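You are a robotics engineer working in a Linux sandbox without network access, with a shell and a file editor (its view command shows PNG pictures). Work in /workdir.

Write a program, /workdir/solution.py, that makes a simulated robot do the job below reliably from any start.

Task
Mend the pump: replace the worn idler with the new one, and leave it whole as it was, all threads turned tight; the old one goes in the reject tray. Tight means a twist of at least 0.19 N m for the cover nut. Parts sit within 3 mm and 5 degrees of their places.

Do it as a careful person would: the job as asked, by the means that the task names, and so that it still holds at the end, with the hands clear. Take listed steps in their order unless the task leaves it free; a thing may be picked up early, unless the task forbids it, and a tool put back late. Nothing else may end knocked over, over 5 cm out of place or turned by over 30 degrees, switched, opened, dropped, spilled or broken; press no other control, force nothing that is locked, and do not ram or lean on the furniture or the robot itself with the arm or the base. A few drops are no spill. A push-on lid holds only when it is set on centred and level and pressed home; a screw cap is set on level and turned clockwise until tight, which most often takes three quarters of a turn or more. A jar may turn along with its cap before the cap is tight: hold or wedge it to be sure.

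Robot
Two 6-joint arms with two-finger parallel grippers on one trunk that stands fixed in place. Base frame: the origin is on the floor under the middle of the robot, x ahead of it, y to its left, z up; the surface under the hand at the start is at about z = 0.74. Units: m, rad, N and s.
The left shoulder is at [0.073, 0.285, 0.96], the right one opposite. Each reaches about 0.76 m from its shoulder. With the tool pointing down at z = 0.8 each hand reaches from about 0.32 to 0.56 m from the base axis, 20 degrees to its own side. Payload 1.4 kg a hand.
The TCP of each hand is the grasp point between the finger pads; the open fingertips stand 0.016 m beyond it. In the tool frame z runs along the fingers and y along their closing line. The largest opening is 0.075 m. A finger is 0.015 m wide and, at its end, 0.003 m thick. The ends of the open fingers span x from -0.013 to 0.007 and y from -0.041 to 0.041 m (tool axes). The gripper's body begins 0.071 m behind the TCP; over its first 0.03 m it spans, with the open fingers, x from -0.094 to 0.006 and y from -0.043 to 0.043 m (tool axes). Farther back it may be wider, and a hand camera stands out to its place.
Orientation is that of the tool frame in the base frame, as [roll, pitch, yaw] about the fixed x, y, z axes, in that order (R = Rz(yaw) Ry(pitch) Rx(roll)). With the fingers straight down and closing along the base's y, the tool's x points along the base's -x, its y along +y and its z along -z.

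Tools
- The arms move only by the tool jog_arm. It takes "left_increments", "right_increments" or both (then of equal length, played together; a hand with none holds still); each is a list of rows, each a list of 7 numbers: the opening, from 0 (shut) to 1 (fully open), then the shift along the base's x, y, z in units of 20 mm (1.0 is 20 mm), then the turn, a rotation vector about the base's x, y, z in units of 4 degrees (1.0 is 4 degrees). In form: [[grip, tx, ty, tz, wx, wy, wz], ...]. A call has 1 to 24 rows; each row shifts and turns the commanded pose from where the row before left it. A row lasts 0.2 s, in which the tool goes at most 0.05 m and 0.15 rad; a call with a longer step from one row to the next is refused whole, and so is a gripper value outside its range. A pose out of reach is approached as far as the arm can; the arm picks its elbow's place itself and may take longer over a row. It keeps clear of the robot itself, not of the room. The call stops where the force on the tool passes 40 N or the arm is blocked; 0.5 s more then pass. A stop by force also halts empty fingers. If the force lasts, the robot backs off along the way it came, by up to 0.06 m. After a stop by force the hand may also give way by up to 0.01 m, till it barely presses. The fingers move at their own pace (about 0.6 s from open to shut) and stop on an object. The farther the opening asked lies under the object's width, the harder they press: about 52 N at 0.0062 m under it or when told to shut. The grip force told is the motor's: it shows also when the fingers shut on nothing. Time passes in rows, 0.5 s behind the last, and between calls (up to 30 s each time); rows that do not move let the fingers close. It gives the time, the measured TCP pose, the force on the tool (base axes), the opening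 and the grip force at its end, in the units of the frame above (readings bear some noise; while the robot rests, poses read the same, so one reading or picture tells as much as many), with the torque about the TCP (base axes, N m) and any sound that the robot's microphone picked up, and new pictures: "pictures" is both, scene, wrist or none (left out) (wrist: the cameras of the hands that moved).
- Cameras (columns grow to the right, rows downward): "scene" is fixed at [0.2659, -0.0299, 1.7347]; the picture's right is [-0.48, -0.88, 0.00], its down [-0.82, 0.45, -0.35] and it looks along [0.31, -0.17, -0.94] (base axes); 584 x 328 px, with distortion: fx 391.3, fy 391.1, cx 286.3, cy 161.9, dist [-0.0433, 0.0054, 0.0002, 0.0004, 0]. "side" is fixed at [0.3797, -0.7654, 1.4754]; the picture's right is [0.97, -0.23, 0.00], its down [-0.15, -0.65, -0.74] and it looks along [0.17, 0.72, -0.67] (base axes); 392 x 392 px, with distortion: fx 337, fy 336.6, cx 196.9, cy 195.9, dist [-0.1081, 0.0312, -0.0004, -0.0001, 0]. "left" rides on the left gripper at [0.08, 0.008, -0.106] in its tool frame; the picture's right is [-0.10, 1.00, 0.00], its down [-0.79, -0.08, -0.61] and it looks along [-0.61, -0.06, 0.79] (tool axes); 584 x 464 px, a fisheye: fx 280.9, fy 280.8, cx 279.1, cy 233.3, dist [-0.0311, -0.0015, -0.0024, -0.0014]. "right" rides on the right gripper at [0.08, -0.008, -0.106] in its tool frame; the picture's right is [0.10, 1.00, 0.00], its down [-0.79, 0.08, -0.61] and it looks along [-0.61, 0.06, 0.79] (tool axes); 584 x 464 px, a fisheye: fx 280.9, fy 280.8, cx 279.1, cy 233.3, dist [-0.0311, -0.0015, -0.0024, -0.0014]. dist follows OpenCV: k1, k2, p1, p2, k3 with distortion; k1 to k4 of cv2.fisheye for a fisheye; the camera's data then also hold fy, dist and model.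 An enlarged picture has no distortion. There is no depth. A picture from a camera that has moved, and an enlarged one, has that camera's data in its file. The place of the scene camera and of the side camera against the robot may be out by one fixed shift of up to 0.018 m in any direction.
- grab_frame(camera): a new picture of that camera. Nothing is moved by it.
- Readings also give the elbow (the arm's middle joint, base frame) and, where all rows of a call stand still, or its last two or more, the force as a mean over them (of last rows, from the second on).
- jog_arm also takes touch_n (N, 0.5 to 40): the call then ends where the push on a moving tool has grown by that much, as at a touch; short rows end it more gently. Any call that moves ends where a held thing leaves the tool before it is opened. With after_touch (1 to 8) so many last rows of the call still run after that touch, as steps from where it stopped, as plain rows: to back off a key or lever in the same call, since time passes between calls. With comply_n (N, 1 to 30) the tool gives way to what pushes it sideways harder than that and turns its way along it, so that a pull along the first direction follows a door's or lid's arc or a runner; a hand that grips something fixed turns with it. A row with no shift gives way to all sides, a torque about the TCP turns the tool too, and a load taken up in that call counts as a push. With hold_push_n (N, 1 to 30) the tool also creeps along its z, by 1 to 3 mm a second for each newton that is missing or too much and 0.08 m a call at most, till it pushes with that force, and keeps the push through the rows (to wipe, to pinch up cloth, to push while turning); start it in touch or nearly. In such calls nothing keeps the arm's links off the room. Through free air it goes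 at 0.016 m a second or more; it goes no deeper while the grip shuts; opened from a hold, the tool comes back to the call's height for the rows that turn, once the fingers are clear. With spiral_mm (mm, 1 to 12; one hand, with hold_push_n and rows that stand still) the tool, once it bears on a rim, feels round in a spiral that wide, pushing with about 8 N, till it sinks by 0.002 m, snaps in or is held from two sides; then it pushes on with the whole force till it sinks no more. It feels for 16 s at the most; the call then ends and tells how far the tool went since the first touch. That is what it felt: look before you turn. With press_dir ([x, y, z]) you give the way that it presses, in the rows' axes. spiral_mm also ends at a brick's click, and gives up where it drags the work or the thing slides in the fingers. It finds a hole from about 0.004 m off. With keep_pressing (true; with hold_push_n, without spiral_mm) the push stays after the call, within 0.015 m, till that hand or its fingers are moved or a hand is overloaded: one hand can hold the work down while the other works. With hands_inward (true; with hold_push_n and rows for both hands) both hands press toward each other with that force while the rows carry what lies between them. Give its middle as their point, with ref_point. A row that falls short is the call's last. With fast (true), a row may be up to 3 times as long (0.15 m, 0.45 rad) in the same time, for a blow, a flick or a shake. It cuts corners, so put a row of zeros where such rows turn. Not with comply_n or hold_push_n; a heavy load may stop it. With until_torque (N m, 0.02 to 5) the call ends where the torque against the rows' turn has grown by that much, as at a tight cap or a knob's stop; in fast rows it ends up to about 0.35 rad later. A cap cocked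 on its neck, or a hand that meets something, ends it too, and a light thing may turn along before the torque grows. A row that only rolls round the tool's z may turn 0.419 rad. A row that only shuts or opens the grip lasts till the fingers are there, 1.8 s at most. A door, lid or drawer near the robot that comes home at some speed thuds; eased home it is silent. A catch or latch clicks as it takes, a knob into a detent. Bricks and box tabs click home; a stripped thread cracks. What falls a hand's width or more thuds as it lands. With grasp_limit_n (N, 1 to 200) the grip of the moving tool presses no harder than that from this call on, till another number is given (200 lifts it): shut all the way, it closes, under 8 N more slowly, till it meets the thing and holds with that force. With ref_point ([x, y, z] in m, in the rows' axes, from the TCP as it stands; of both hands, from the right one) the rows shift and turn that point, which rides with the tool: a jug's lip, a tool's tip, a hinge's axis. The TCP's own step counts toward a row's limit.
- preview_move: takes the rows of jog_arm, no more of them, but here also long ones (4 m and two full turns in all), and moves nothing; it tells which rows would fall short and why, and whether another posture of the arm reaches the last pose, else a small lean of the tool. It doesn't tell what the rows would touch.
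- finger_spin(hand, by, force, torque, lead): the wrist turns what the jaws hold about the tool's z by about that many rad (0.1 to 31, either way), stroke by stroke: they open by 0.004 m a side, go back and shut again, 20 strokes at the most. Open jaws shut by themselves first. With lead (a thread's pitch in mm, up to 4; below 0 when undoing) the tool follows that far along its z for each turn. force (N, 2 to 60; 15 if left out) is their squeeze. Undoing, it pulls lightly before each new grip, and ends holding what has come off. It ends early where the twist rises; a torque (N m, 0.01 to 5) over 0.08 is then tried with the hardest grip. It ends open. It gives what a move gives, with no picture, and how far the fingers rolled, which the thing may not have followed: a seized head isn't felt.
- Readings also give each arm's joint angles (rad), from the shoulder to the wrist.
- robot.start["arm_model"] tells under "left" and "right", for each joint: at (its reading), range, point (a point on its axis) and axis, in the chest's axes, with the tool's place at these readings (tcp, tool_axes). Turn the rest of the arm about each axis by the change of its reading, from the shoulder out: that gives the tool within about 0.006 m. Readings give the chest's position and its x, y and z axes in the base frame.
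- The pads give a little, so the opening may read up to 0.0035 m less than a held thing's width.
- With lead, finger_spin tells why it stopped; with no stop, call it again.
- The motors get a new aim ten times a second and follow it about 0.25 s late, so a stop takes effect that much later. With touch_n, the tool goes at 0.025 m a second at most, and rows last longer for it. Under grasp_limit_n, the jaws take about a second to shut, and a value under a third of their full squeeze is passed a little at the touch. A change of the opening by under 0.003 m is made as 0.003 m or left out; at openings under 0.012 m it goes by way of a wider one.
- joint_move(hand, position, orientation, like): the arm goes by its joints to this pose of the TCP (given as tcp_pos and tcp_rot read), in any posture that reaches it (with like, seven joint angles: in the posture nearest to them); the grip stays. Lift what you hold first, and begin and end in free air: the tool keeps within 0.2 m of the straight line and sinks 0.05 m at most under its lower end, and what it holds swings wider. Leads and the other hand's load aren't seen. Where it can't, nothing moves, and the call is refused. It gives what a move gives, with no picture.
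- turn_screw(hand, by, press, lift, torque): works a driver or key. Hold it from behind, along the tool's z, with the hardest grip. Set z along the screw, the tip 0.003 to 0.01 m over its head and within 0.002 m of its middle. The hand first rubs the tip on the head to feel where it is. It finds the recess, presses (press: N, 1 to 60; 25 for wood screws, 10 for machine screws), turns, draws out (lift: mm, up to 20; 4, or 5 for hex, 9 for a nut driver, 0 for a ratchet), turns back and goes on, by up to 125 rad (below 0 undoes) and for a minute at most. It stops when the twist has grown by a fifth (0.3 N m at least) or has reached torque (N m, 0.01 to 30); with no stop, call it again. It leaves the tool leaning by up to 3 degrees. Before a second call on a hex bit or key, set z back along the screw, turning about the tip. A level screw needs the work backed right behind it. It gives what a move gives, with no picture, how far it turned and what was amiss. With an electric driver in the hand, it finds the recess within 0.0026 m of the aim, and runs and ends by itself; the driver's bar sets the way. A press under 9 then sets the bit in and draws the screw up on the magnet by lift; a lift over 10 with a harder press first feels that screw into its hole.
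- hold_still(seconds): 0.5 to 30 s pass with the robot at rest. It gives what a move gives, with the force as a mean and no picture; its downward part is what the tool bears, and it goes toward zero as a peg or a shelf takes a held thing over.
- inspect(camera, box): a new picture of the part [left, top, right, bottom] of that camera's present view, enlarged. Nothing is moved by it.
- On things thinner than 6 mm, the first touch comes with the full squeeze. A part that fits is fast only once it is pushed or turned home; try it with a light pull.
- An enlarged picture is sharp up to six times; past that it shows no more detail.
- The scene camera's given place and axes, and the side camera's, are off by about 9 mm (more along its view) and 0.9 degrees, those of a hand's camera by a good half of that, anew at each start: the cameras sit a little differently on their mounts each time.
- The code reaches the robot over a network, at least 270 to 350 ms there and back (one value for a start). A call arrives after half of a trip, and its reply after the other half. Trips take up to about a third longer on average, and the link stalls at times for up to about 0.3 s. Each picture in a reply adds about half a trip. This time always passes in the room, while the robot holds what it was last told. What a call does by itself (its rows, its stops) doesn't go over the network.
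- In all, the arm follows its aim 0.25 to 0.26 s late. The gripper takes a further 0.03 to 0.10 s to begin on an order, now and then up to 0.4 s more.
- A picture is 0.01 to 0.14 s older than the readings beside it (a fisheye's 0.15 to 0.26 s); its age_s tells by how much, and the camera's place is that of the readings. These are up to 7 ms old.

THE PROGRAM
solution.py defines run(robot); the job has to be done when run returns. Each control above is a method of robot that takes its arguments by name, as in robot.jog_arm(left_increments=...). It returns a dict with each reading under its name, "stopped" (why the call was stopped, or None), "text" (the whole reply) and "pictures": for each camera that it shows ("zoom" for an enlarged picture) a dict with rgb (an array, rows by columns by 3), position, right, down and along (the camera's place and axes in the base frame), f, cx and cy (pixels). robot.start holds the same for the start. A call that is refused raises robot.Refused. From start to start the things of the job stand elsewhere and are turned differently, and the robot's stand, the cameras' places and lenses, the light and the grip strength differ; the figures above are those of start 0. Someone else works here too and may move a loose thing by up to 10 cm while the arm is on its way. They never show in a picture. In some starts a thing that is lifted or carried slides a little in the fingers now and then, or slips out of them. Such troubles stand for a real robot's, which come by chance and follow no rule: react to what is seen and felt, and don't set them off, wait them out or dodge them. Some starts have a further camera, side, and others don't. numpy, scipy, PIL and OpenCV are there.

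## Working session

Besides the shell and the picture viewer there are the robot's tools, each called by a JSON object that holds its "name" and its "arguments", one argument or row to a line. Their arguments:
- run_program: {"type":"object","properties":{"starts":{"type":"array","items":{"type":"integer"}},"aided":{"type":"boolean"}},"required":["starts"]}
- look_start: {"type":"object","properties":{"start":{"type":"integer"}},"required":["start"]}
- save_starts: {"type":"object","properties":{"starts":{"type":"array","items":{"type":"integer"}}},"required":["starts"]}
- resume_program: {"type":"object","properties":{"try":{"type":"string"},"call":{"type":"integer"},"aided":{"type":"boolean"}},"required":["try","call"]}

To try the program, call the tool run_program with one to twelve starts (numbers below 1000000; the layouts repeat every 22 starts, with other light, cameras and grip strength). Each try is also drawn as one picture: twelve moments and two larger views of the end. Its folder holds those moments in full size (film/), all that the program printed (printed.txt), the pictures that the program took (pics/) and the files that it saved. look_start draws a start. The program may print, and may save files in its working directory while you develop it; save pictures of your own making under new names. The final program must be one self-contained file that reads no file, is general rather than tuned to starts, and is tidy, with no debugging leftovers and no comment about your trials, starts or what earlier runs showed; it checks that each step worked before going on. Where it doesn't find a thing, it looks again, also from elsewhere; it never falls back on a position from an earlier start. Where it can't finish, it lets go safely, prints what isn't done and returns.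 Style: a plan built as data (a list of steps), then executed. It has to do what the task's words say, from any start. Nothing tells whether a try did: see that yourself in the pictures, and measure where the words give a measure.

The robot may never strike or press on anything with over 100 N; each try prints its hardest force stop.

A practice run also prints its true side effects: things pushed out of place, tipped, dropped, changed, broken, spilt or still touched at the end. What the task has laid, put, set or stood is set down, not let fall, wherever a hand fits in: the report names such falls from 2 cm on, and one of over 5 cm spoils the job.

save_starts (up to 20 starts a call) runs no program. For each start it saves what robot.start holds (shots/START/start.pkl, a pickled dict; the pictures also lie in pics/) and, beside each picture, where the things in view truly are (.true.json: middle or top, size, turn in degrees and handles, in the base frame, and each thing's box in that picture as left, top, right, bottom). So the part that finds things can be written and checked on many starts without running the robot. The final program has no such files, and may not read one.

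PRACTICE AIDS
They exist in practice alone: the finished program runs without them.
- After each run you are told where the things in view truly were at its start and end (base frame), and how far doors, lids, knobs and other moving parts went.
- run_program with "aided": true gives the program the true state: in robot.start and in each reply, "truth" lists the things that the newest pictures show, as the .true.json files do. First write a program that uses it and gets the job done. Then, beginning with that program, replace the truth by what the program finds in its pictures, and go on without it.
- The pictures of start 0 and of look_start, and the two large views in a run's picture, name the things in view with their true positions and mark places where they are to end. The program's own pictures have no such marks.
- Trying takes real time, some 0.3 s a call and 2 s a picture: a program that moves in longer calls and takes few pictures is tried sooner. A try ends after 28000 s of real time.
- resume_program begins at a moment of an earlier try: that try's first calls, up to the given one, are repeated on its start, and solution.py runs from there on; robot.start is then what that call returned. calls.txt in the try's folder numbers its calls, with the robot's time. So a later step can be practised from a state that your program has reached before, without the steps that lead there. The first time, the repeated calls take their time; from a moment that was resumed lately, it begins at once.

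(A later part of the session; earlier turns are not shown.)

```bash
cd /workdir; sed -n 1,330p src/e_job.py
```

```text
# ---------------------------------------------------------------- the job

PITCH, THREAD = 1.25 * MM, 6.3 * MM
TIGHT = 0.25
LEANS = {10 * DEG: 0, 0: 0.15, 20 * DEG: 0.4, 30 * DEG: 1.5, 40 * DEG: 3}
YAWS = np.arange(24) * 15 * DEG
HEADINGS = np.array([15, -15, 45, 0, 30, -35]) * DEG
PAD = at(2.5, 0, -9)
PUMP_SLACK = [5 * MM] * 3 + [1 * DEG] * 3
WIDE_SLACK = [30 * MM] * 3 + [6 * DEG] * 3


class Astray(Trouble):
    """A thing is not where it was thought to be."""

    def __init__(self, part, how):
        super().__init__(f"the {part.name} {how}")
        self.part = part


class Part:
    """A thing and where it is. Lengths are given in millimetres, the squeeze in newtons.

    The fingers take it at the height `hold`, where it is `width` across. Going down to its seat, it first meets the
    pump when its underside is at the height `entry`."""

    def __init__(self, name, shape, seat=None, hold=0, width=0, squeeze=0, entry=0, seated=True):
        self.name, self.shape, self.seat, self.squeeze = name, shape, seat, squeeze
        self.hold, self.width, self.entry = hold * MM, width * MM, entry * MM
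        self.opening = min(self.width + 20 * MM, FULL_OPENING)
        self.seated, self.place = seated, seat if seated else None

    def grip(self, yaw, lean):
        """The tool's pose in the part's frame."""
        return raised(at(yaw=yaw), self.hold) @ pointing_down(lean) @ PAD

    def turns(self):
        """The turns that leave the part as it is."""
        return YAWS if self.shape is NUT else np.arange(12) * TOOTH if self.shape is IDLER else [0]

    def slack(self, across, up, tilt, turn):
        return [across * MM, across * MM, up * MM, tilt * DEG, tilt * DEG, (turn if self.shape.period else 1e-3) * DEG]


class Job:
    def __init__(self, robot):
        self.robot, self.arm, self.bench = robot, Arm(robot), Bench()
        self.parts = {part.name: part for part in (
            Part("housing", BASE, HERE),
            Part("driving gear", DRIVE, at(-AXLE_X, 0, FLOOR_Z)),
            Part("tray", TRAY, seated=False),
            Part("pulley", PULLEY, at(-AXLE_X, 0, PULLEY_Z), 9.5, 51, 45, SHAFT_TOP_Z),
            Part("first nut", NUT, at(STUD_X, 0, COVER_TOP_Z), 15, 25, 35, STUD_TOP_Z),
            Part("second nut", NUT, at(-STUD_X, 0, COVER_TOP_Z), 15, 25, 35, STUD_TOP_Z),
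            Part("cover", COVER, at(0, 0, DECK_Z), 11, 57.5, 60, SHAFT_TOP_Z),
            Part("worn idler", IDLER, at(AXLE_X, 0, FLOOR_Z, TOOTH / 2), 30, 13, 45, DECK_Z),
            Part("new idler", IDLER, at(AXLE_X, 0, FLOOR_Z, TOOTH / 2), 30, 13, 45, DECK_Z, seated=False))}
        self.held, self.in_hand = None, None

    # ------------------------------------------------------------ looking

    def bodies(self, *but):
        """All that is known to stand on the bench or to sit in the pump."""
        return [(part.shape, part.place) for part in self.parts.values()
                if part.place is not None and part not in but]

    def in_the_way(self, *but):
        """All that may hide something, in the camera's frame."""
        hand = [(Hand(self.arm.width), HERE)]
        if self.held and self.held not in but:
            hand.append((self.held.shape, self.in_hand))
        return placed(self.bodies(*but), inv(self.arm.camera)) + placed(hand, inv(self.arm.mount))

    def landmarks(self, *but):
        return [part for part in self.parts.values()
                if part.seated and part.shape not in (IDLER, DRIVE) and part not in (self.held, *but)]

    def see(self, loose=None):
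        """Looks at the pump, but for a `loose` part of it, and at what the hand holds. Returns the picture."""
        arm = self.arm
        near = self.in_hand if self.held else None if loose is None else inv(arm.tool) @ loose.place
        needed = None if near is None else apply(inv(arm.mount) @ near, (self.held or loose).shape.points)
        view = arm.look(apply(inv(arm.camera), BASE.points), needed)
        if self.held and (self.held.shape is not IDLER or self.carried()[2, 3] > DECK_Z * MM):
            self.see_held(view)
        fixed = self.landmarks(loose)
        bodies, others, guess = [(p.shape, p.place) for p in fixed], self.in_the_way(*fixed), inv(arm.camera)
        match = follow(view, bodies, others, guess, PUMP_SLACK, 24)
        if match.support < 0.75:
            match = max(match, self.seek(view, bodies, others, guess), key=lambda m: m.count)
        if match.support < 0.6 or match.count < 80:
            raise Trouble("the pump does not look as it should")
        arm.sighted(inv(arm.mount @ match.frame))
        return view

    @staticmethod
    def seek(view, bodies, others, guess):
        """Finds the pump in a picture where its pose is only roughly known."""
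        frames = [pose(guess[:3, :3], guess[:3, 3] * scale) @ at(yaw=yaw * DEG)
                  for scale in (0.94, 0.97, 1, 1.03, 1.06) for yaw in (-6, -3, 0, 3, 6)]
        match = refine(view, bodies, others, sweep(view, bodies, others, frames, 90), WIDE_SLACK,
                       reaches=(8, 6, 4, 3, 2, 1.5, 1.2))
        return follow(view, bodies, others, match.frame, WIDE_SLACK, 10)

    def see_held(self, view):
        """Finds how the part sits in the fingers."""
        part, arm = self.held, self.arm
        body, others, guess = [(part.shape, HERE)], self.in_the_way(part), inv(arm.mount) @ self.in_hand
        slack = part.slack(2, 2, 2, 2)
        match = follow(view, body, others, guess, slack, 40)
        if part.shape.marks:
            turned = spin(view, part.shape.marks, others, match.frame, np.arange(-20, 20.1, 0.5) * DEG)
            match.frame = turned
        if match.support > 0.55:
            self.in_hand = arm.mount @ match.frame
        return match

    def examine(self, part, guess, reach=25 * MM):
        """Looks closely for a part that stands near a pose, and notes where it is. Tells whether it is there."""
        arm, shape = self.arm, part.shape
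        size = shape.high[0] + reach
        view = arm.look(apply(inv(arm.camera) @ guess, np.vstack([grid(1, size, z).reshape(-1, 3)
                                                                  for z in (0, shape.high[2])])))
        frame, body, others = inv(arm.camera) @ guess, [(shape, HERE)], self.in_the_way(part)
        yaws = [0] if shape in (NUT, PULLEY) else np.arange(-15, 15, 2) * DEG
        slack = part.slack(10, 4, 0.7, 10 if len(yaws) > 1 else 1e-3)
        starts = frame, frame @ search(view, body, frame, reach, max(0.5 * MM, shape.high[0] / 80), yaws)[0]
        match = max((follow(view, body, others, start, slack, 10) for start in starts), key=lambda m: m.count)
        if match.support < 0.5 or match.count < 40:
            return False
        if shape is IDLER:
            red, green, _ = view.colour(apply(match.frame, ring(0, 3, 40)[:, :3] * MM))
            if (red > 1.28 * green) != (part.name == "worn idler"):
                return False
        if shape.marks:
            match.frame = spin(view, shape.marks, others, match.frame, np.arange(-180, 180, 1.5) * DEG)
        seen = arm.camera @ match.frame
        top = apply(seen, np.array([0, 0, part.hold]))
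        part.place = pose(rot([0, 0, yaw_of(seen)]), top - [0, 0, part.hold])
        return True

    def overlook(self, heading):
        """Maps the bench in a direction from the shoulder. Returns the picture."""
        arm = self.arm
        if not self.held:
            arm.opening = FULL_OPENING
        self.travel(arm.vantage(heading))
        try:
            self.see()
        except Trouble:
            pass
        view = arm.look_round()
        self.bench.update(view, arm.camera, self.in_the_way())
        return view

    def spot(self, part, view):
        """Tries the likeliest places of a part in an overview. Tells whether it is at one of them."""
        shape, strange = part.shape, grown(self.bench.strange, 3)

        def possible(points):
            taken = [norm(points - other.place[:3, 3], axis=-1) < 20 * MM for other in self.parts.values()
                     if other.place is not None and other.shape is not TRAY]
            return self.bench.lookup(strange, points) & ~np.any(taken, 0)

        yaws = [0] if shape in (NUT, PULLEY) else np.arange(0, shape.period, 5 * DEG)
        guesses = search(view, [(shape, HERE)], inv(self.arm.camera), 0.36, max(1.2 * MM, shape.high[0] / 28), yaws, 3,
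                         possible)
        return any(self.examine(part, guess, 12 * MM) for guess in guesses)

    def find(self, part):
        """Looks for a loose part from one place after another, first toward where it was."""
        headings = list(HEADINGS)
        if part.place is not None:
            headings.insert(0, self.heading(part.place))
        part.place, part.seated = None, False
        if not any(self.spot(part, self.overlook(heading)) for heading in headings):
            raise Trouble(f"the {part.name} is nowhere to be seen")

    def heading(self, place):
        return self.arm.chain.heading(self.arm.in_base(place)[:3, 3])

    # ------------------------------------------------------------ choosing poses

    def strain(self, tool, part, opening):
        """How badly a pose suits the hand: infinite where it is out of reach or would hit something."""
        room = min(self.arm.room(tool), self.arm.room(raised(tool, max(part.entry + 45 * MM - tool[2, 3], 0.03))))
        if room < 0.04:
            return np.inf
        points = apply(tool, Hand(opening).hull())
        points = points[points[:, 2] < 105 * MM]
        local = [(shape, apply(inv(place), points)) for shape, place in self.bodies(part)]
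        hits = [any(shape.holds(p, margin * MM).any() for shape, p in local) for margin in (2.5, 6, 12)]
        if hits[0] or points[:, 2].min() < -3 * MM:
            return np.inf
        away = (points[:, 2] < 80 * MM) & (norm(points[:, :2] - tool[:2, 3], axis=1) > part.shape.high[0] + 30 * MM)
        return (1.5 * hits[1] + 0.4 * hits[2] + 5 * max(0, 0.15 - room)
                + 2 * self.bench.lookup(self.bench.strange, points[away]).any())

    def easiest(self, options, part, bound=np.inf, known=None):
        """Of (cost, tool pose, item), the one that suits best, with its strain added; None if none is under bound."""
        known = {} if known is None else known
        chain, frame = self.arm.chain, self.arm.in_base(HERE)
        rolled = [(cost + 0.1 * roll ** 2, tool, item) for cost, tool, item in options
                  for roll in [chain.roll(frame @ tool)] if abs(roll) < 2.1]
        best = None
        for cost, tool, item in sorted(rolled, key=lambda option: option[0]):
            if cost >= bound:
                break
            key = tuple(tool.round(4).flat)
            if key not in known:
                known[key] = self.strain(tool, part, part.opening)
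            cost += known[key]
            if cost < bound:
                best, bound = (cost, tool, item), cost
        return best

    def choose_grip(self, part, goals):
        """The grip that suits best both for taking a part and for bringing it to one of `goals`: (cost, pose)."""
        yaws = [0, np.pi] if part.shape is COVER else YAWS
        options = [(cost, part.place @ part.grip(yaw, lean), part.grip(yaw, lean))
                   for lean, cost in LEANS.items() for yaw in yaws]
        best, bound, known = None, np.inf, {}
        while take := self.easiest(options, part, bound, known):
            options = [option for option in options if option[2] is not take[2]]
            bring = self.easiest([(cost, goal @ take[2], None) for cost, goal in goals], part, bound - take[0], known)
            if bring:
                best, bound = take[2], take[0] + bring[0]
        if best is None:
            raise Trouble(f"there is no way to grip the {part.name}")
        return best

    def choose_goal(self, goals):
        """The one of `goals` to which the held part is best brought."""
        best = self.easiest([(cost, goal @ inv(self.in_hand), goal) for cost, goal in goals], self.held)
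        if best is None:
            raise Trouble(f"the {self.held.name} cannot be brought to its place")
        return best[2]

    def free_spots(self, part):
        """Bare places on the bench, the cheaper the more room they leave and the easier they are to reach."""
        clearance = self.bench.clearance(self.bodies(part))
        outline = part.shape.hull()[::3]
        frame, shoulder = self.arm.in_base(HERE), self.arm.chain.points[0]
        spots = []
        for place in self.bench.cells[::3, ::3][clearance[::3, ::3] > 30 * MM]:
            there = apply(frame, place)
            cost = 3 * norm(place) + 15 * max(0, norm((there - shoulder)[:2]) - 0.43) + 30 * max(0, 0.32 - there[0])
            for yaw in np.arange(8) * TURN / 8 if part.shape is COVER else [0]:
                spot = pose(rot([0, 0, yaw]), place)
                room = self.bench.lookup(clearance, apply(spot, outline)).min()
                if room > 15 * MM and cost < 2:
                    spots.append((cost + 30 * max(0, 55 * MM - room), spot))
        spots = sorted(spots, key=lambda spot: spot[0])[:80 if part.shape is COVER else 8]
        return [(cost - spots[0][0], spot @ at(yaw=yaw)) for cost, spot in spots
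                for yaw in ([0] if part.shape is COVER else YAWS)]

    def tray_spots(self):
        """Places in the tray; the far ones are reached by setting the part down on its rim."""
        tray = self.parts["tray"].place
        out = self.heading(tray) - yaw_of(self.arm.in_base(HERE))
        spots = []
        for x, y in (0, 0), (22, 0), (-22, 0), (22, 10), (22, -10), (-22, 10), (-22, -10):
            for tilt in np.array([0, 10, 20, 30]) * DEG:
                place = apply(tray, np.array([x, y, 4 + 21 * np.sin(tilt)]) * MM)
                tipped = pose(rot(tilt * np.array([np.sin(out), -np.cos(out), 0])), place)
                spots += [(np.hypot(x, y) / 100 + 3 * tilt, tipped @ at(yaw=yaw)) for yaw in YAWS]
        return spots

    def stroke(self, nut, leans=(10 * DEG, 15 * DEG, 20 * DEG)):
        """The lean with which the hand can turn a nut farthest, and the two ends of that turn."""
        chain, frame, choices = self.arm.chain, self.arm.in_base(HERE), []
        straight = chain.roll(frame @ nut.seat @ nut.grip(0, 0))
        yaws = straight + np.arange(-110, 111, 10) * DEG
        for lean in leans:
            fits = [self.strain(nut.seat @ nut.grip(yaw, lean), nut, nut.opening) < 1.5 for yaw in yaws]
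            choices += [(min(b - a, 18) - lean / (2 * DEG) - abs(a + b - 22) / 100, lean, yaws[a], yaws[b])
                        for a in range(len(yaws)) for b in range(a + 4, min(a + 19, len(yaws))) if all(fits[a:b + 1])]
        if not choices:
            raise Trouble(f"there is no way to turn the {nut.name}")
        return max(choices)[1:]

    # ------------------------------------------------------------ moving

    def travel(self, tool):
        """Goes up, across and down to a pose, high enough to clear all that is known."""
        arm = self.arm
        start, points = arm.tool, Hand(max(arm.opening, arm.width)).hull()
        if self.held:
            points = np.vstack([points, apply(self.in_hand, self.held.shape.hull())])
        for height in np.array([60, 75, 90, 110]) * MM:
            up, over = (arm.within_reach(raised(end, max(0, height - apply(end, points)[:, 2].min())))
                        for end in (start, tool))
            path = arm.arc(up, over)
            steps = [moved(a, share * gap(a, b)) for a, b in zip([up] + path, path) for share in np.arange(8) / 8]
            swept = np.vstack([apply(raised(step, -10 * MM), points) for step in steps])
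            swept = swept[swept[:, 2] < 0.1]
            if not (any(shape.holds(apply(inv(place), swept), 12 * MM).any() for shape, place in self.bodies())
                    or self.bench.lookup(self.bench.strange, swept[swept[:, 2] < 75 * MM]).any()):
                break
        self.check(arm.go(up, *path, raised(tool, min(over[2, 3] - tool[2, 3], 10 * MM)), tool, pace=0.02))

    def check(self, stopped=None):
        """Makes sure that a move ran through and that the hand still holds what it held."""
        if self.held and self.arm.width < self.held.width - 5 * MM:
            part, self.held = self.held, None
            part.place = at(*(self.arm.tool[:2, 3] / MM))
            raise Astray(part, "left the fingers")
        if stopped:
            raise Trouble(f"the arm was stopped: {stopped}")

    def locate(self, part):
        """Finds a part anew from close by."""
        if part.seated or part is self.held:
            self.see()
        elif not self.examine(part, part.place):
            raise Astray(part, "has been moved")

    def steer(self, part, aim, allowed):
        """Brings the tool to the pose that `aim` gives, looking at the part again after each move."""
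        arm = self.arm
        for attempt in range(9):
            step = gap(arm.tool, aim())
            miss = norm(np.r_[step[:2], step[2] / 2, step[3:] * part.shape.high[0] * 0.7])
            if attempt and miss < allowed * (1 + max(0, attempt - 2) / 4):
                return
            self.check(arm.settle(moved(arm.tool, step * (0.7 if attempt and miss < 3 * MM else 1))))
            self.locate(part)
        raise Trouble(f"the hand does not come to rest at the {part.name}")

    def shut(self, part):
```

```bash
cd /workdir; sed -n 330,640p src/e_job.py; cat dev/harness.py dev/build.py dev/show.py dev/pr.sh dev/ed.py
```

```text
    def shut(self, part):
        """Closes the fingers on a part that is between them."""
        arm = self.arm
        arm.grip(0, grasp_limit_n=part.squeeze)
        if abs(arm.width - part.width) > 3 * MM:
            arm.grip(part.opening)
            raise Astray(part, "is not between the fingers")
        self.held, self.in_hand = part, inv(arm.tool) @ part.place
        self.in_hand[1, 3] = -(self.in_hand[:3, 2] * part.hold)[1]
        part.place = None

    def let_go(self, place):
        part, self.held = self.held, None
        part.place = place
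        self.arm.grip(part.opening)

    def leave(self, place):
        """Lets the held part go and lifts the fingers clear of it."""
        part = self.held
        self.let_go(place)
        self.check(self.arm.go(raised(self.arm.tool, part.shape.high[2] - part.hold + 20 * MM), pace=0.006))

    def take(self, part, grip):
        """Comes down over a part and grips it."""
        arm = self.arm
        arm.opening = part.opening
        hover = part.shape.high[2] - part.hold + 18 * MM
        self.travel(raised(part.place @ grip, hover + 10 * MM))
        self.locate(part)
        self.steer(part, lambda: raised(part.place @ grip, hover), 3 * MM)
        self.steer(part, lambda: raised(part.place @ grip, 4 * MM), 1.2 * MM)
        self.check(arm.go(raised(arm.tool, (part.place @ grip)[2, 3] - arm.tool[2, 3]), pace=0.003))
        self.shut(part)

    def carried(self):
        """The pose of the held part."""
        return self.arm.tool @ self.in_hand

    def lift(self):
        """Draws the held part straight up, clear of the pump if it sits in it."""
        part, arm = self.held, self.arm
        top = raised(arm.tool, part.entry + 8 * MM - self.carried()[2, 3] if part.seated else 15 * MM)
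        part.seated = False
        for force in 25, 32, 39:
            stopped = arm.go(top, pace=0.004, touch_n=force)
            self.check()
            if not stopped:
                return
        raise Trouble(f"the {part.name} does not come off")

    def pick(self, part, goals):
        """Takes up a part, unless it is in the hand already."""
        if self.held is not part:
            self.take(part, self.choose_grip(part, goals))
            self.lift()

    def set_down(self, goal):
        """Lowers the held part till it stands, lets go and looks whether it stays."""
        part, arm = self.held, self.arm
        self.travel(raised(goal, 12 * MM) @ inv(self.in_hand))
        for _ in range(6):
            before = arm.tool[2, 3]
            touched = arm.go(raised(arm.tool, -20 * MM), pace=0.002, touch_n=6)
            self.check()
            if touched and (before - arm.tool[2, 3] < 3 * MM or self.carried()[2, 3] < goal[2, 3]):
                break
        else:
            raise Trouble(f"the {part.name} finds nothing to stand on")
        self.leave(pose(rot([0, 0, yaw_of(goal)]), goal[:3, 3] - [0, 0, part.shape.high[0] * np.sin(tilt_of(goal))]))
        self.locate(part)

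    def insert(self, goal):
        """Lines the held part up over its seat and lowers it to `goal`."""
        part, arm = self.held, self.arm

        def over(height):
            return raised(goal, height - goal[2, 3]) @ inv(self.in_hand)

        self.travel(over(part.entry + 15 * MM))
        self.see()
        for _ in range(4):
            self.steer(part, lambda: over(part.entry + 4 * MM), 0.6 * MM)
            for push in 7, 10, 14:
                arm.go(raised(arm.tool, goal[2, 3] - 6 * MM - self.carried()[2, 3]), pace=0.003, touch_n=push)
                self.check()
                self.see()
                if self.carried()[2, 3] < goal[2, 3] + 2 * MM:
                    return
                arm.play(rows_for(STILL, 0, 1) * 3, hold_push_n=push, spiral_mm=3, press_dir=[0, 0, -1])
                self.check()
                self.see()
            self.check(arm.go(raised(arm.tool, part.entry + 8 * MM - self.carried()[2, 3]), pace=0.004))
            self.see()
        raise Trouble(f"the {part.name} does not go onto its seat")

    def gauge(self, part):
        """Looks at a part that sits on the pump and notes how high it is. Returns its height over its seat."""
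        view, arm = self.see(part), self.arm
        body, others, guess = [(part.shape, HERE)], self.in_the_way(part), inv(arm.camera) @ part.place
        slack = part.slack(0.1 if part.shape is NUT else 1, 10, 0.5, 3)
        match = max((refine(view, body, others, guess @ at(z=z), slack, guess) for z in (-1.5, 0, 1.5)),
                    key=lambda m: m.count)
        if match.support < 0.5:
            raise Astray(part, "does not sit on the pump")
        seen = arm.camera @ match.frame
        part.place = pose(rot([0, 0, yaw_of(seen)]), seen[:3, 3])
        return part.place[2, 3] - part.seat[2, 3]

    def turn(self, nut, lean, start, end, rate=0.14, **options):
        """Swings the hand round a nut's stud from one yaw to another; a gripped nut is led along its thread."""
        lead = PITCH / TURN if self.held else 0
        yaws = np.linspace(start, end, int(abs(end - start) / (0.96 * rate)) + 2)
        stopped = self.arm.trace([raised(nut.seat, lead * (yaw - start)) @ nut.grip(yaw, lean) for yaw in yaws], rate,
                                 **options)
        self.check()
        return stopped

    def regrip(self, nut, lean, start, end):
        """Lets a nut go, swings the hand back and takes the nut again. Returns its height over its seat."""
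        arm = self.arm
        self.let_go(raised(nut.seat, self.carried()[2, 3] - nut.seat[2, 3]))
        self.check(self.turn(nut, lean, start, end))
        for _ in range(4):
            height = self.gauge(nut)
            step = gap(arm.tool, nut.place @ nut.grip(end, lean))
            if norm(step[:3]) > 1.2 * MM:
                self.check(arm.go(moved(arm.tool, 0.7 * step), pace=0.003))
            if norm(step[:3]) < 3 * MM:
                break
        self.shut(nut)
        return height

    def comes_off(self):
        """Pulls lightly at the held nut; tells whether it left its stud."""
        for _ in range(2):
            self.arm.go(raised(self.arm.tool, 12 * MM), pace=0.003, touch_n=9)
            self.check()
            self.see()
            clear = self.carried()[2, 3] - self.held.seat[2, 3] - THREAD
            if not 0.6 * MM < clear < 3 * MM:
                break
        return clear > 1.5 * MM

    def read_drive(self):
        """Finds how the driving gear is turned, and with it how the idler and the pulley have to go in."""
        drive = self.parts["driving gear"]
        self.travel(at(10, 0, 110, -45 * DEG) @ pointing_down(10 * DEG))
        view = self.see()
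        frame = spin(view, DRIVE, self.in_the_way(drive), inv(self.arm.camera) @ drive.place,
                     np.arange(-14, 14.1, 0.5) * DEG)
        yaw = yaw_of(self.arm.camera @ frame)
        drive.place = at(-AXLE_X, 0, FLOOR_Z, yaw)
        self.parts["pulley"].seat = at(-AXLE_X, 0, PULLEY_Z, yaw)
        self.parts["new idler"].seat = at(AXLE_X, 0, FLOOR_Z, TOOTH / 2 - yaw)

    # ------------------------------------------------------------ the steps of the plan

    def make_room(self):
        """Takes the left hand out of the right one's way."""
        step = np.r_[0, 0.33 - self.robot.start["left_tcp_pos"][1], 0, 0, 0, 0]
        if step[1] > 0:
            reply = self.robot.jog_arm(left_increments=rows_for(step, FULL_OPENING, 0.025))
            self.check(reply["stopped"])

    def find_pump(self):
        arm, calibrated = self.arm, False
        bodies = [(part.shape, part.place) for part in self.landmarks()]
        for heading in HEADINGS:
            self.check(arm.go(*arm.arc(arm.tool, arm.vantage(heading))))
            calibrated = calibrated or arm.calibrate()
            if not calibrated:
                continue
            ahead = at(*arm.tool[:2, 3] / MM)
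            guesses = search(arm.look_round(), bodies, inv(arm.camera) @ ahead, 0.3, 3 * MM, np.arange(72) * 5 * DEG, 3)
            for guess in guesses:
                frame = inv(arm.camera) @ ahead @ guess
                view = arm.look(apply(frame, 1.2 * BASE.points))
                hand = placed([(Hand(arm.width), HERE)], inv(arm.mount))
                match = max((self.seek(view, bodies, hand, frame @ at(yaw=yaw)) for yaw in (0, np.pi)),
                            key=lambda m: m.count)
                if match.support > 0.7 and match.count > 200:
                    seen = arm.in_base(arm.camera @ match.frame)
                    arm.first_guess = pose(rot([0, 0, yaw_of(seen)]), [*seen[:2, 3], BENCH_Z])
                    arm.sighted(inv(arm.mount @ match.frame))
                    return
        raise Trouble("the pump is nowhere to be seen")

    def survey(self):
        """Maps the bench and finds the new idler and the tray on it."""
        wanted = [self.parts["tray"], self.parts["new idler"]]
        for count, heading in enumerate(HEADINGS):
            if count < 3 or wanted:
                view = self.overlook(heading)
                wanted = [part for part in wanted if not self.spot(part, view)]
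        if wanted:
            raise Trouble(f"the {wanted[0].name} is nowhere to be seen")

    def park(self, part):
        """Stands a part on a free place of the bench."""
        goals = self.free_spots(part)
        self.pick(part, goals)
        self.set_down(self.choose_goal(goals))

    def unscrew(self, nut):
        """Turns a nut off its stud and keeps it in the hand."""
        if not nut.seated:
            return
        lean, first, last = self.stroke(nut)
        self.take(nut, nut.grip(first, lean))
        height = 0
        for _ in range(45):
            self.check(self.turn(nut, lean, first, last))
            if height > 4 * MM and self.comes_off():
                return self.lift()
            height = self.regrip(nut, lean, last, first)
        raise Trouble(f"the {nut.name} does not come off its stud")

    def discard(self, part):
        """Stands a part in the reject tray."""
        tray = self.parts["tray"]
        if part.place is not None and (abs((inv(tray.place) @ part.place)[:2, 3]) < TRAY.high[:2]).all():
            return
        self.pick(part, self.tray_spots())
        self.travel(self.arm.within_reach(raised(self.choose_goal(self.tray_spots()), 40 * MM) @ inv(self.in_hand)))
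        self.locate(tray)
        self.set_down(self.choose_goal(self.tray_spots()))

    def fit(self, part):
        """Puts a part on its seat in the pump."""
        goals = [(0, part.seat @ at(yaw=yaw)) for yaw in part.turns()]
        self.pick(part, goals)
        goal = self.choose_goal(goals)
        self.insert(goal)
        part.seated = True
        self.leave(goal)
        if self.gauge(part) > 1.5 * MM:
            raise Trouble(f"the {part.name} is not down on its seat")

    def start_on_stud(self, nut):
        """Sets a nut on its stud and turns it till the thread holds it."""
        top = raised(nut.seat, THREAD)
        self.pick(nut, [(0, top @ at(yaw=yaw)) for yaw in YAWS])
        for _ in range(4):
            grip = inv(self.in_hand)
            lean, first, last = self.stroke(nut, [np.pi - tilt_of(grip)])
            self.insert(top @ at(yaw=last - yaw_of(grip)))
            self.check(self.arm.go(raised(self.arm.tool, -2 * MM)))
            self.check(self.turn(nut, lean, last, first))
            if not self.comes_off():
                nut.seated = True
                self.leave(raised(nut.seat, self.carried()[2, 3] - nut.seat[2, 3]))
                return self.gauge(nut)
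        raise Trouble(f"the {nut.name} does not take its thread")

    def tighten(self, nut):
        """Turns a nut down until it is tight on the cover."""
        lean, first, last = self.stroke(nut)
        self.take(nut, nut.grip(last, lean))
        height = THREAD
        for _ in range(30):
            stopped = self.turn(nut, lean, last, first, 0.14 if height > 1.3 * MM else 0.05, until_torque=TIGHT)
            reached = last - (last - yaw_of(self.arm.tool) + 0.5) % TURN + 0.5
            if stopped and height < 1.3 * MM:
                self.leave(nut.seat)
                return self.gauge(nut)
            height = self.regrip(nut, lean, reached, last)
        raise Trouble(f"the {nut.name} does not get tight")

    def stand_clear(self):
        self.travel(self.arm.vantage(HEADINGS[0]))

    def carry_out(self, action, *names):
        """Does one step; where a thing has gone astray, looks for it and begins the step again."""
        for _ in range(4):
            try:
                return action(self, *(self.parts[name] for name in names))
            except Astray as astray:
                print(f"Looking again: {astray}.")
                self.find(astray.part)
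        raise Trouble("things keep going astray")


PLAN = [
    (Job.make_room,),
    (Job.find_pump,),
    (Job.survey,),
    (Job.park, "pulley"),
    (Job.unscrew, "first nut"),
    (Job.park, "first nut"),
    (Job.unscrew, "second nut"),
    (Job.park, "second nut"),
    (Job.park, "cover"),
    (Job.discard, "worn idler"),
    (Job.read_drive,),
    (Job.fit, "new idler"),
    (Job.read_drive,),
    (Job.fit, "cover"),
    (Job.start_on_stud, "first nut"),
    (Job.start_on_stud, "second nut"),
    (Job.tighten, "first nut"),
    (Job.tighten, "second nut"),
    (Job.fit, "pulley"),
    (Job.stand_clear,),
]
import pickle,traceback,time,os,sys,glob,functools
np.set_printoptions(precision=2,suppress=True,linewidth=220)
STOP_AFTER=99; EXPERIMENT=None
def fmt(T): return f"{T[:3,3]*1000} r{rvec(T)/DEG}" if T[2,2]>0 else f"{T[:3,3]*1000} yaw{yaw_of(T)/DEG:.1f} lean{180-tilt_of(T)/DEG:.1f}"
def fg(g): return f"{g[:3]*1000} r{g[3:]/DEG}"
def short(r): return f"t{r.get('time_s')} F{r.get('right_force')} M{r.get('right_moment')} w{r.get('right_gripper_width')} g{r.get('right_gripper_force')} "+' | '.join(l for l in r['text'].split('\n') if not l.startswith(('time_s','left_','right_','chest','right joints allow','truth')))[:330]
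class Log:
    def __init__(s,robot): s.r=robot; s.start=robot.start; s.Refused=robot.Refused; s.n=0; s.t=0; s.pics={}; s.log=[]
    def __getattr__(s,n):
        def f(**k):
            r=getattr(s.r,n)(**k); s.n+=1; s.t=r.get('time_s',s.t)
            s.log.append((s.n,n,k,{a:b for a,b in r.items() if a!='pictures'}))
            if n in('inspect','grab_frame'):
                p=dict(list(r['pictures'].values())[0]); p['rgb']=cv2.imencode('.jpg',p['rgb'],[cv2.IMWRITE_JPEG_QUALITY,97])[1]; s.pics[s.n]=[p,None]
            else:
                o={a:b for a,b in k.items() if 'increments' not in a}
                if o or r['stopped'] or 'heard' in r['text'] or 'sound' in r['text']: say(f"#{s.n} {o} {short(r)}")
            return r
        return f
DEPTH=[0]
def say(*a): print('  '*DEPTH[0]+' '.join(map(str,a)))
def snapshot(job): return dict(parts={n:(p.place,p.seated) for n,p in job.parts.items()},held=job.held and job.held.name,in_hand=job.in_hand,tool=job.arm.tool,mount=job.arm.mount,width=job.arm.width)
def show(v):
    if isinstance(v,Part): return v.name
    if isinstance(v,np.ndarray) and v.shape==(4,4): return fmt(v)
    if isinstance(v,(float,np.floating)): return f'{v:.4f}'
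    if isinstance(v,tuple): return '('+','.join(map(show,v))+')'
    if isinstance(v,(list,View)) or callable(v): return '.'
    return str(v)
def traced(name,enter=True):
    f=getattr(Job,name)
    @functools.wraps(f)
    def g(job,*a,**k):
        head=f"{name}({', '.join(map(show,a))})"
        if enter: say(f"> {head} #{job.robot.n} t{job.robot.t}"); DEPTH[0]+=1
        MATCHES.clear(); before=job.arm.tool
        try: r=f(job,*a,**k)
        finally:
            if enter: DEPTH[0]-=1
            if job.robot.n in job.robot.pics: job.robot.pics[job.robot.n][1]=snapshot(job)
        if name=='see': say(f"see #{job.robot.n} {' '.join(MATCHES)} jump {fg(gap(before,job.arm.tool))}"+(f" carried {fmt(job.carried())} hand {job.in_hand[:3,3]*1000}" if job.held else f" tool {fmt(job.arm.tool)}"))
        elif name=='examine': say(f"examine #{job.robot.n} {a[0].name} {r} {' '.join(MATCHES)} guess {a[1][:3,3]*1000} -> {fmt(a[0].place) if r else ''}")
        elif r is not None or not enter: say(f"= {head} -> {show(r)}")
        return r
    setattr(Job,name,g)
MATCHES=[]
_follow=follow
def follow(*a,**k):
    m=_follow(*a,**k); MATCHES.append(f'{m.support:.2f}/{m.count}'); return m
for n in 'take lift set_down insert regrip comes_off overlook find steer'.split(): traced(n)
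for n in 'see examine gauge choose_grip choose_goal stroke'.split(): traced(n,False)
def save_state(job,index):
    a=job.arm
    st=dict(index=index,n=job.robot.n,arm={k:v for k,v in a.__dict__.items() if k not in('robot','chain','lens','reply')},chain=a.chain.__dict__,lens={**a.lens.__dict__,'blurred':{}},bench=(job.bench.bare,job.bench.strange),
            parts={n:(p.place,p.seated,p.seat) for n,p in job.parts.items()},held=job.held and job.held.name,in_hand=job.in_hand,extra={k:v for k,v in job.__dict__.items() if k not in('robot','arm','bench','parts','held','in_hand')})
    pickle.dump(st,open(f'state_{job.robot.n}.pkl','wb'))
def load_state(robot,path):
    st=pickle.load(open(path,'rb')); now=robot.start
    robot.start=pickle.load(open('/workdir/shots/0/start.pkl','rb')); job=Job(robot); robot.start=now
    job.arm.__dict__.update(st['arm']); job.arm.chain.__dict__.update(st['chain']); job.arm.lens.__dict__.update(st['lens']); job.bench.bare,job.bench.strange=st['bench']
    for n,(a,b,c) in st['parts'].items(): p=job.parts[n]; p.place,p.seated,p.seat=a,b,c
    job.held=st['held'] and job.parts[st['held']]; job.in_hand=st['in_hand']; job.__dict__.update(st['extra']); robot.n=st['n']
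    return job,st['index']
RESUME=None
def run(robot):
    robot=Log(robot); t0=time.process_time()
    job,first=load_state(robot,'/workdir/runs/'+RESUME) if RESUME else (Job(robot),0)
    try:
        if EXPERIMENT: EXPERIMENT(job)
        else:
            for index,step in list(enumerate(PLAN))[first:STOP_AFTER]:
                say(f'===== {index} {step[0].__name__} {step[1:]} #{robot.n} t{robot.t} cpu{time.process_time()-t0:.0f}')
                job.carry_out(*step); save_state(job,index+1)
                if step[0].__name__=='read_drive': say('drive',fmt(job.parts['driving gear'].place))
                if index in(1,2,3): say('errors',job.arm.errors[:6]/DEG,job.arm.errors[6:]*1000,'pump',fmt(job.arm.pump()),'mount',fg(gap(MOUNT,job.arm.mount)))
            say(f'FINISHED #{robot.n} t{robot.t} cpu{time.process_time()-t0:.0f}')
    except Exception: traceback.print_exc(file=sys.stdout)
    pickle.dump(robot.pics,open('pics.pkl','wb')); pickle.dump(robot.log,open('log.pkl','wb'))
import sys,glob
src=''.join(open(f).read() for f in sorted(glob.glob('/workdir/src/*.py')))
open('/workdir/dev/core.py','w').write(src)
if len(sys.argv)>1:
    src+='\n'+open('/workdir/dev/harness.py').read()+'\n'+''.join(open('/workdir/dev/'+a).read() if a.endswith('.py') else a+'\n' for a in sys.argv[1:])
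open('/workdir/solution.py','w').write(src.rstrip()+'\n')
"""show.py RUN cols size [-raw] ids..  (no ids: list)"""
import sys,pickle
sys.path.insert(0,'/workdir/dev')
from mosaic import *
from core import *
SH={'housing':BASE,'driving gear':DRIVE,'tray':TRAY,'pulley':PULLEY,'first nut':NUT,'second nut':NUT,'cover':COVER,'worn idler':IDLER,'new idler':IDLER}
def load(run):
    P=pickle.load(open(f'/workdir/runs/{run}/pics.pkl','rb'))
    for p in P.values(): p[0]['rgb']=cv2.imdecode(p[0]['rgb'],1)
    return P
def overlay(p,s):
    v=View(p);im=v.rgb.copy()
    if s is None: return im
    C=inv(s['tool']@s['mount'])
    B=[(SH[n],C@pl) for n,(pl,_) in s['parts'].items() if pl is not None]
    H=[(Hand(s['width']),inv(s['mount']))]+([(SH[s['held']],inv(s['mount'])@s['in_hand'])] if s['held'] else [])
    for bs,os,col in((B,H,(0,255,255)),(H,B,(255,0,255))):
        if bs:
            pts,_=in_sight(v,bs,os)
            for x,y in v.pixels(pts): im[int(round(y)),int(round(x))]=col
    return im
if __name__=='__main__':
    P=load(sys.argv[1]);a=sys.argv[4:];raw='-raw' in a;ids=[int(x) for x in a if x!='-raw']
    if not ids: print(list(P))
    else: mosaic([P[i][0]['rgb'] if raw else overlay(*P[i]) for i in ids],'/workdir/dev/m1.png',int(sys.argv[2]),int(sys.argv[3]),ids)
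#!/bin/bash
# pr.sh RUN from to : print steps compactly
sed -n "/===== $2 /,/===== ${3:-99} /p" /workdir/runs/$1/printed.txt | sed -e 's/(right hand): the force on the tool changed by as much as was asked.*/TOUCH/' -e 's/stops so far: [0-9]*, the hardest at [0-9]* N//' -e 's/  */ /2g' | cut -c1-${W:-200} | grep -v '^ *> regrip\|^    ~\|^  File\|^ *\^'
class Ed:
    def __init__(s,f): s.f='/workdir/src/'+f; s.s=open(s.f).read()
    def __enter__(s): return s
    def __call__(s,a,b):
        assert s.s.count(a)==1,(s.s.count(a),a); s.s=s.s.replace(a,b)
    def method(s,name,text):
        import re
        m=re.search(r'^(    @staticmethod\n)?    def '+name+r'\(.*?(?=^    def |^    @|^    # ----|^\S|\Z)',s.s,re.S|re.M); assert m,name
        tail=m.group(0)[len(m.group(0).rstrip('\n')):]
        s.s=s.s[:m.start()]+(text.strip('\n')+tail if text else '')+s.s[m.end():]
    def __exit__(s,t,*a):
        if t is None: open(s.f,'w').write(s.s)
```

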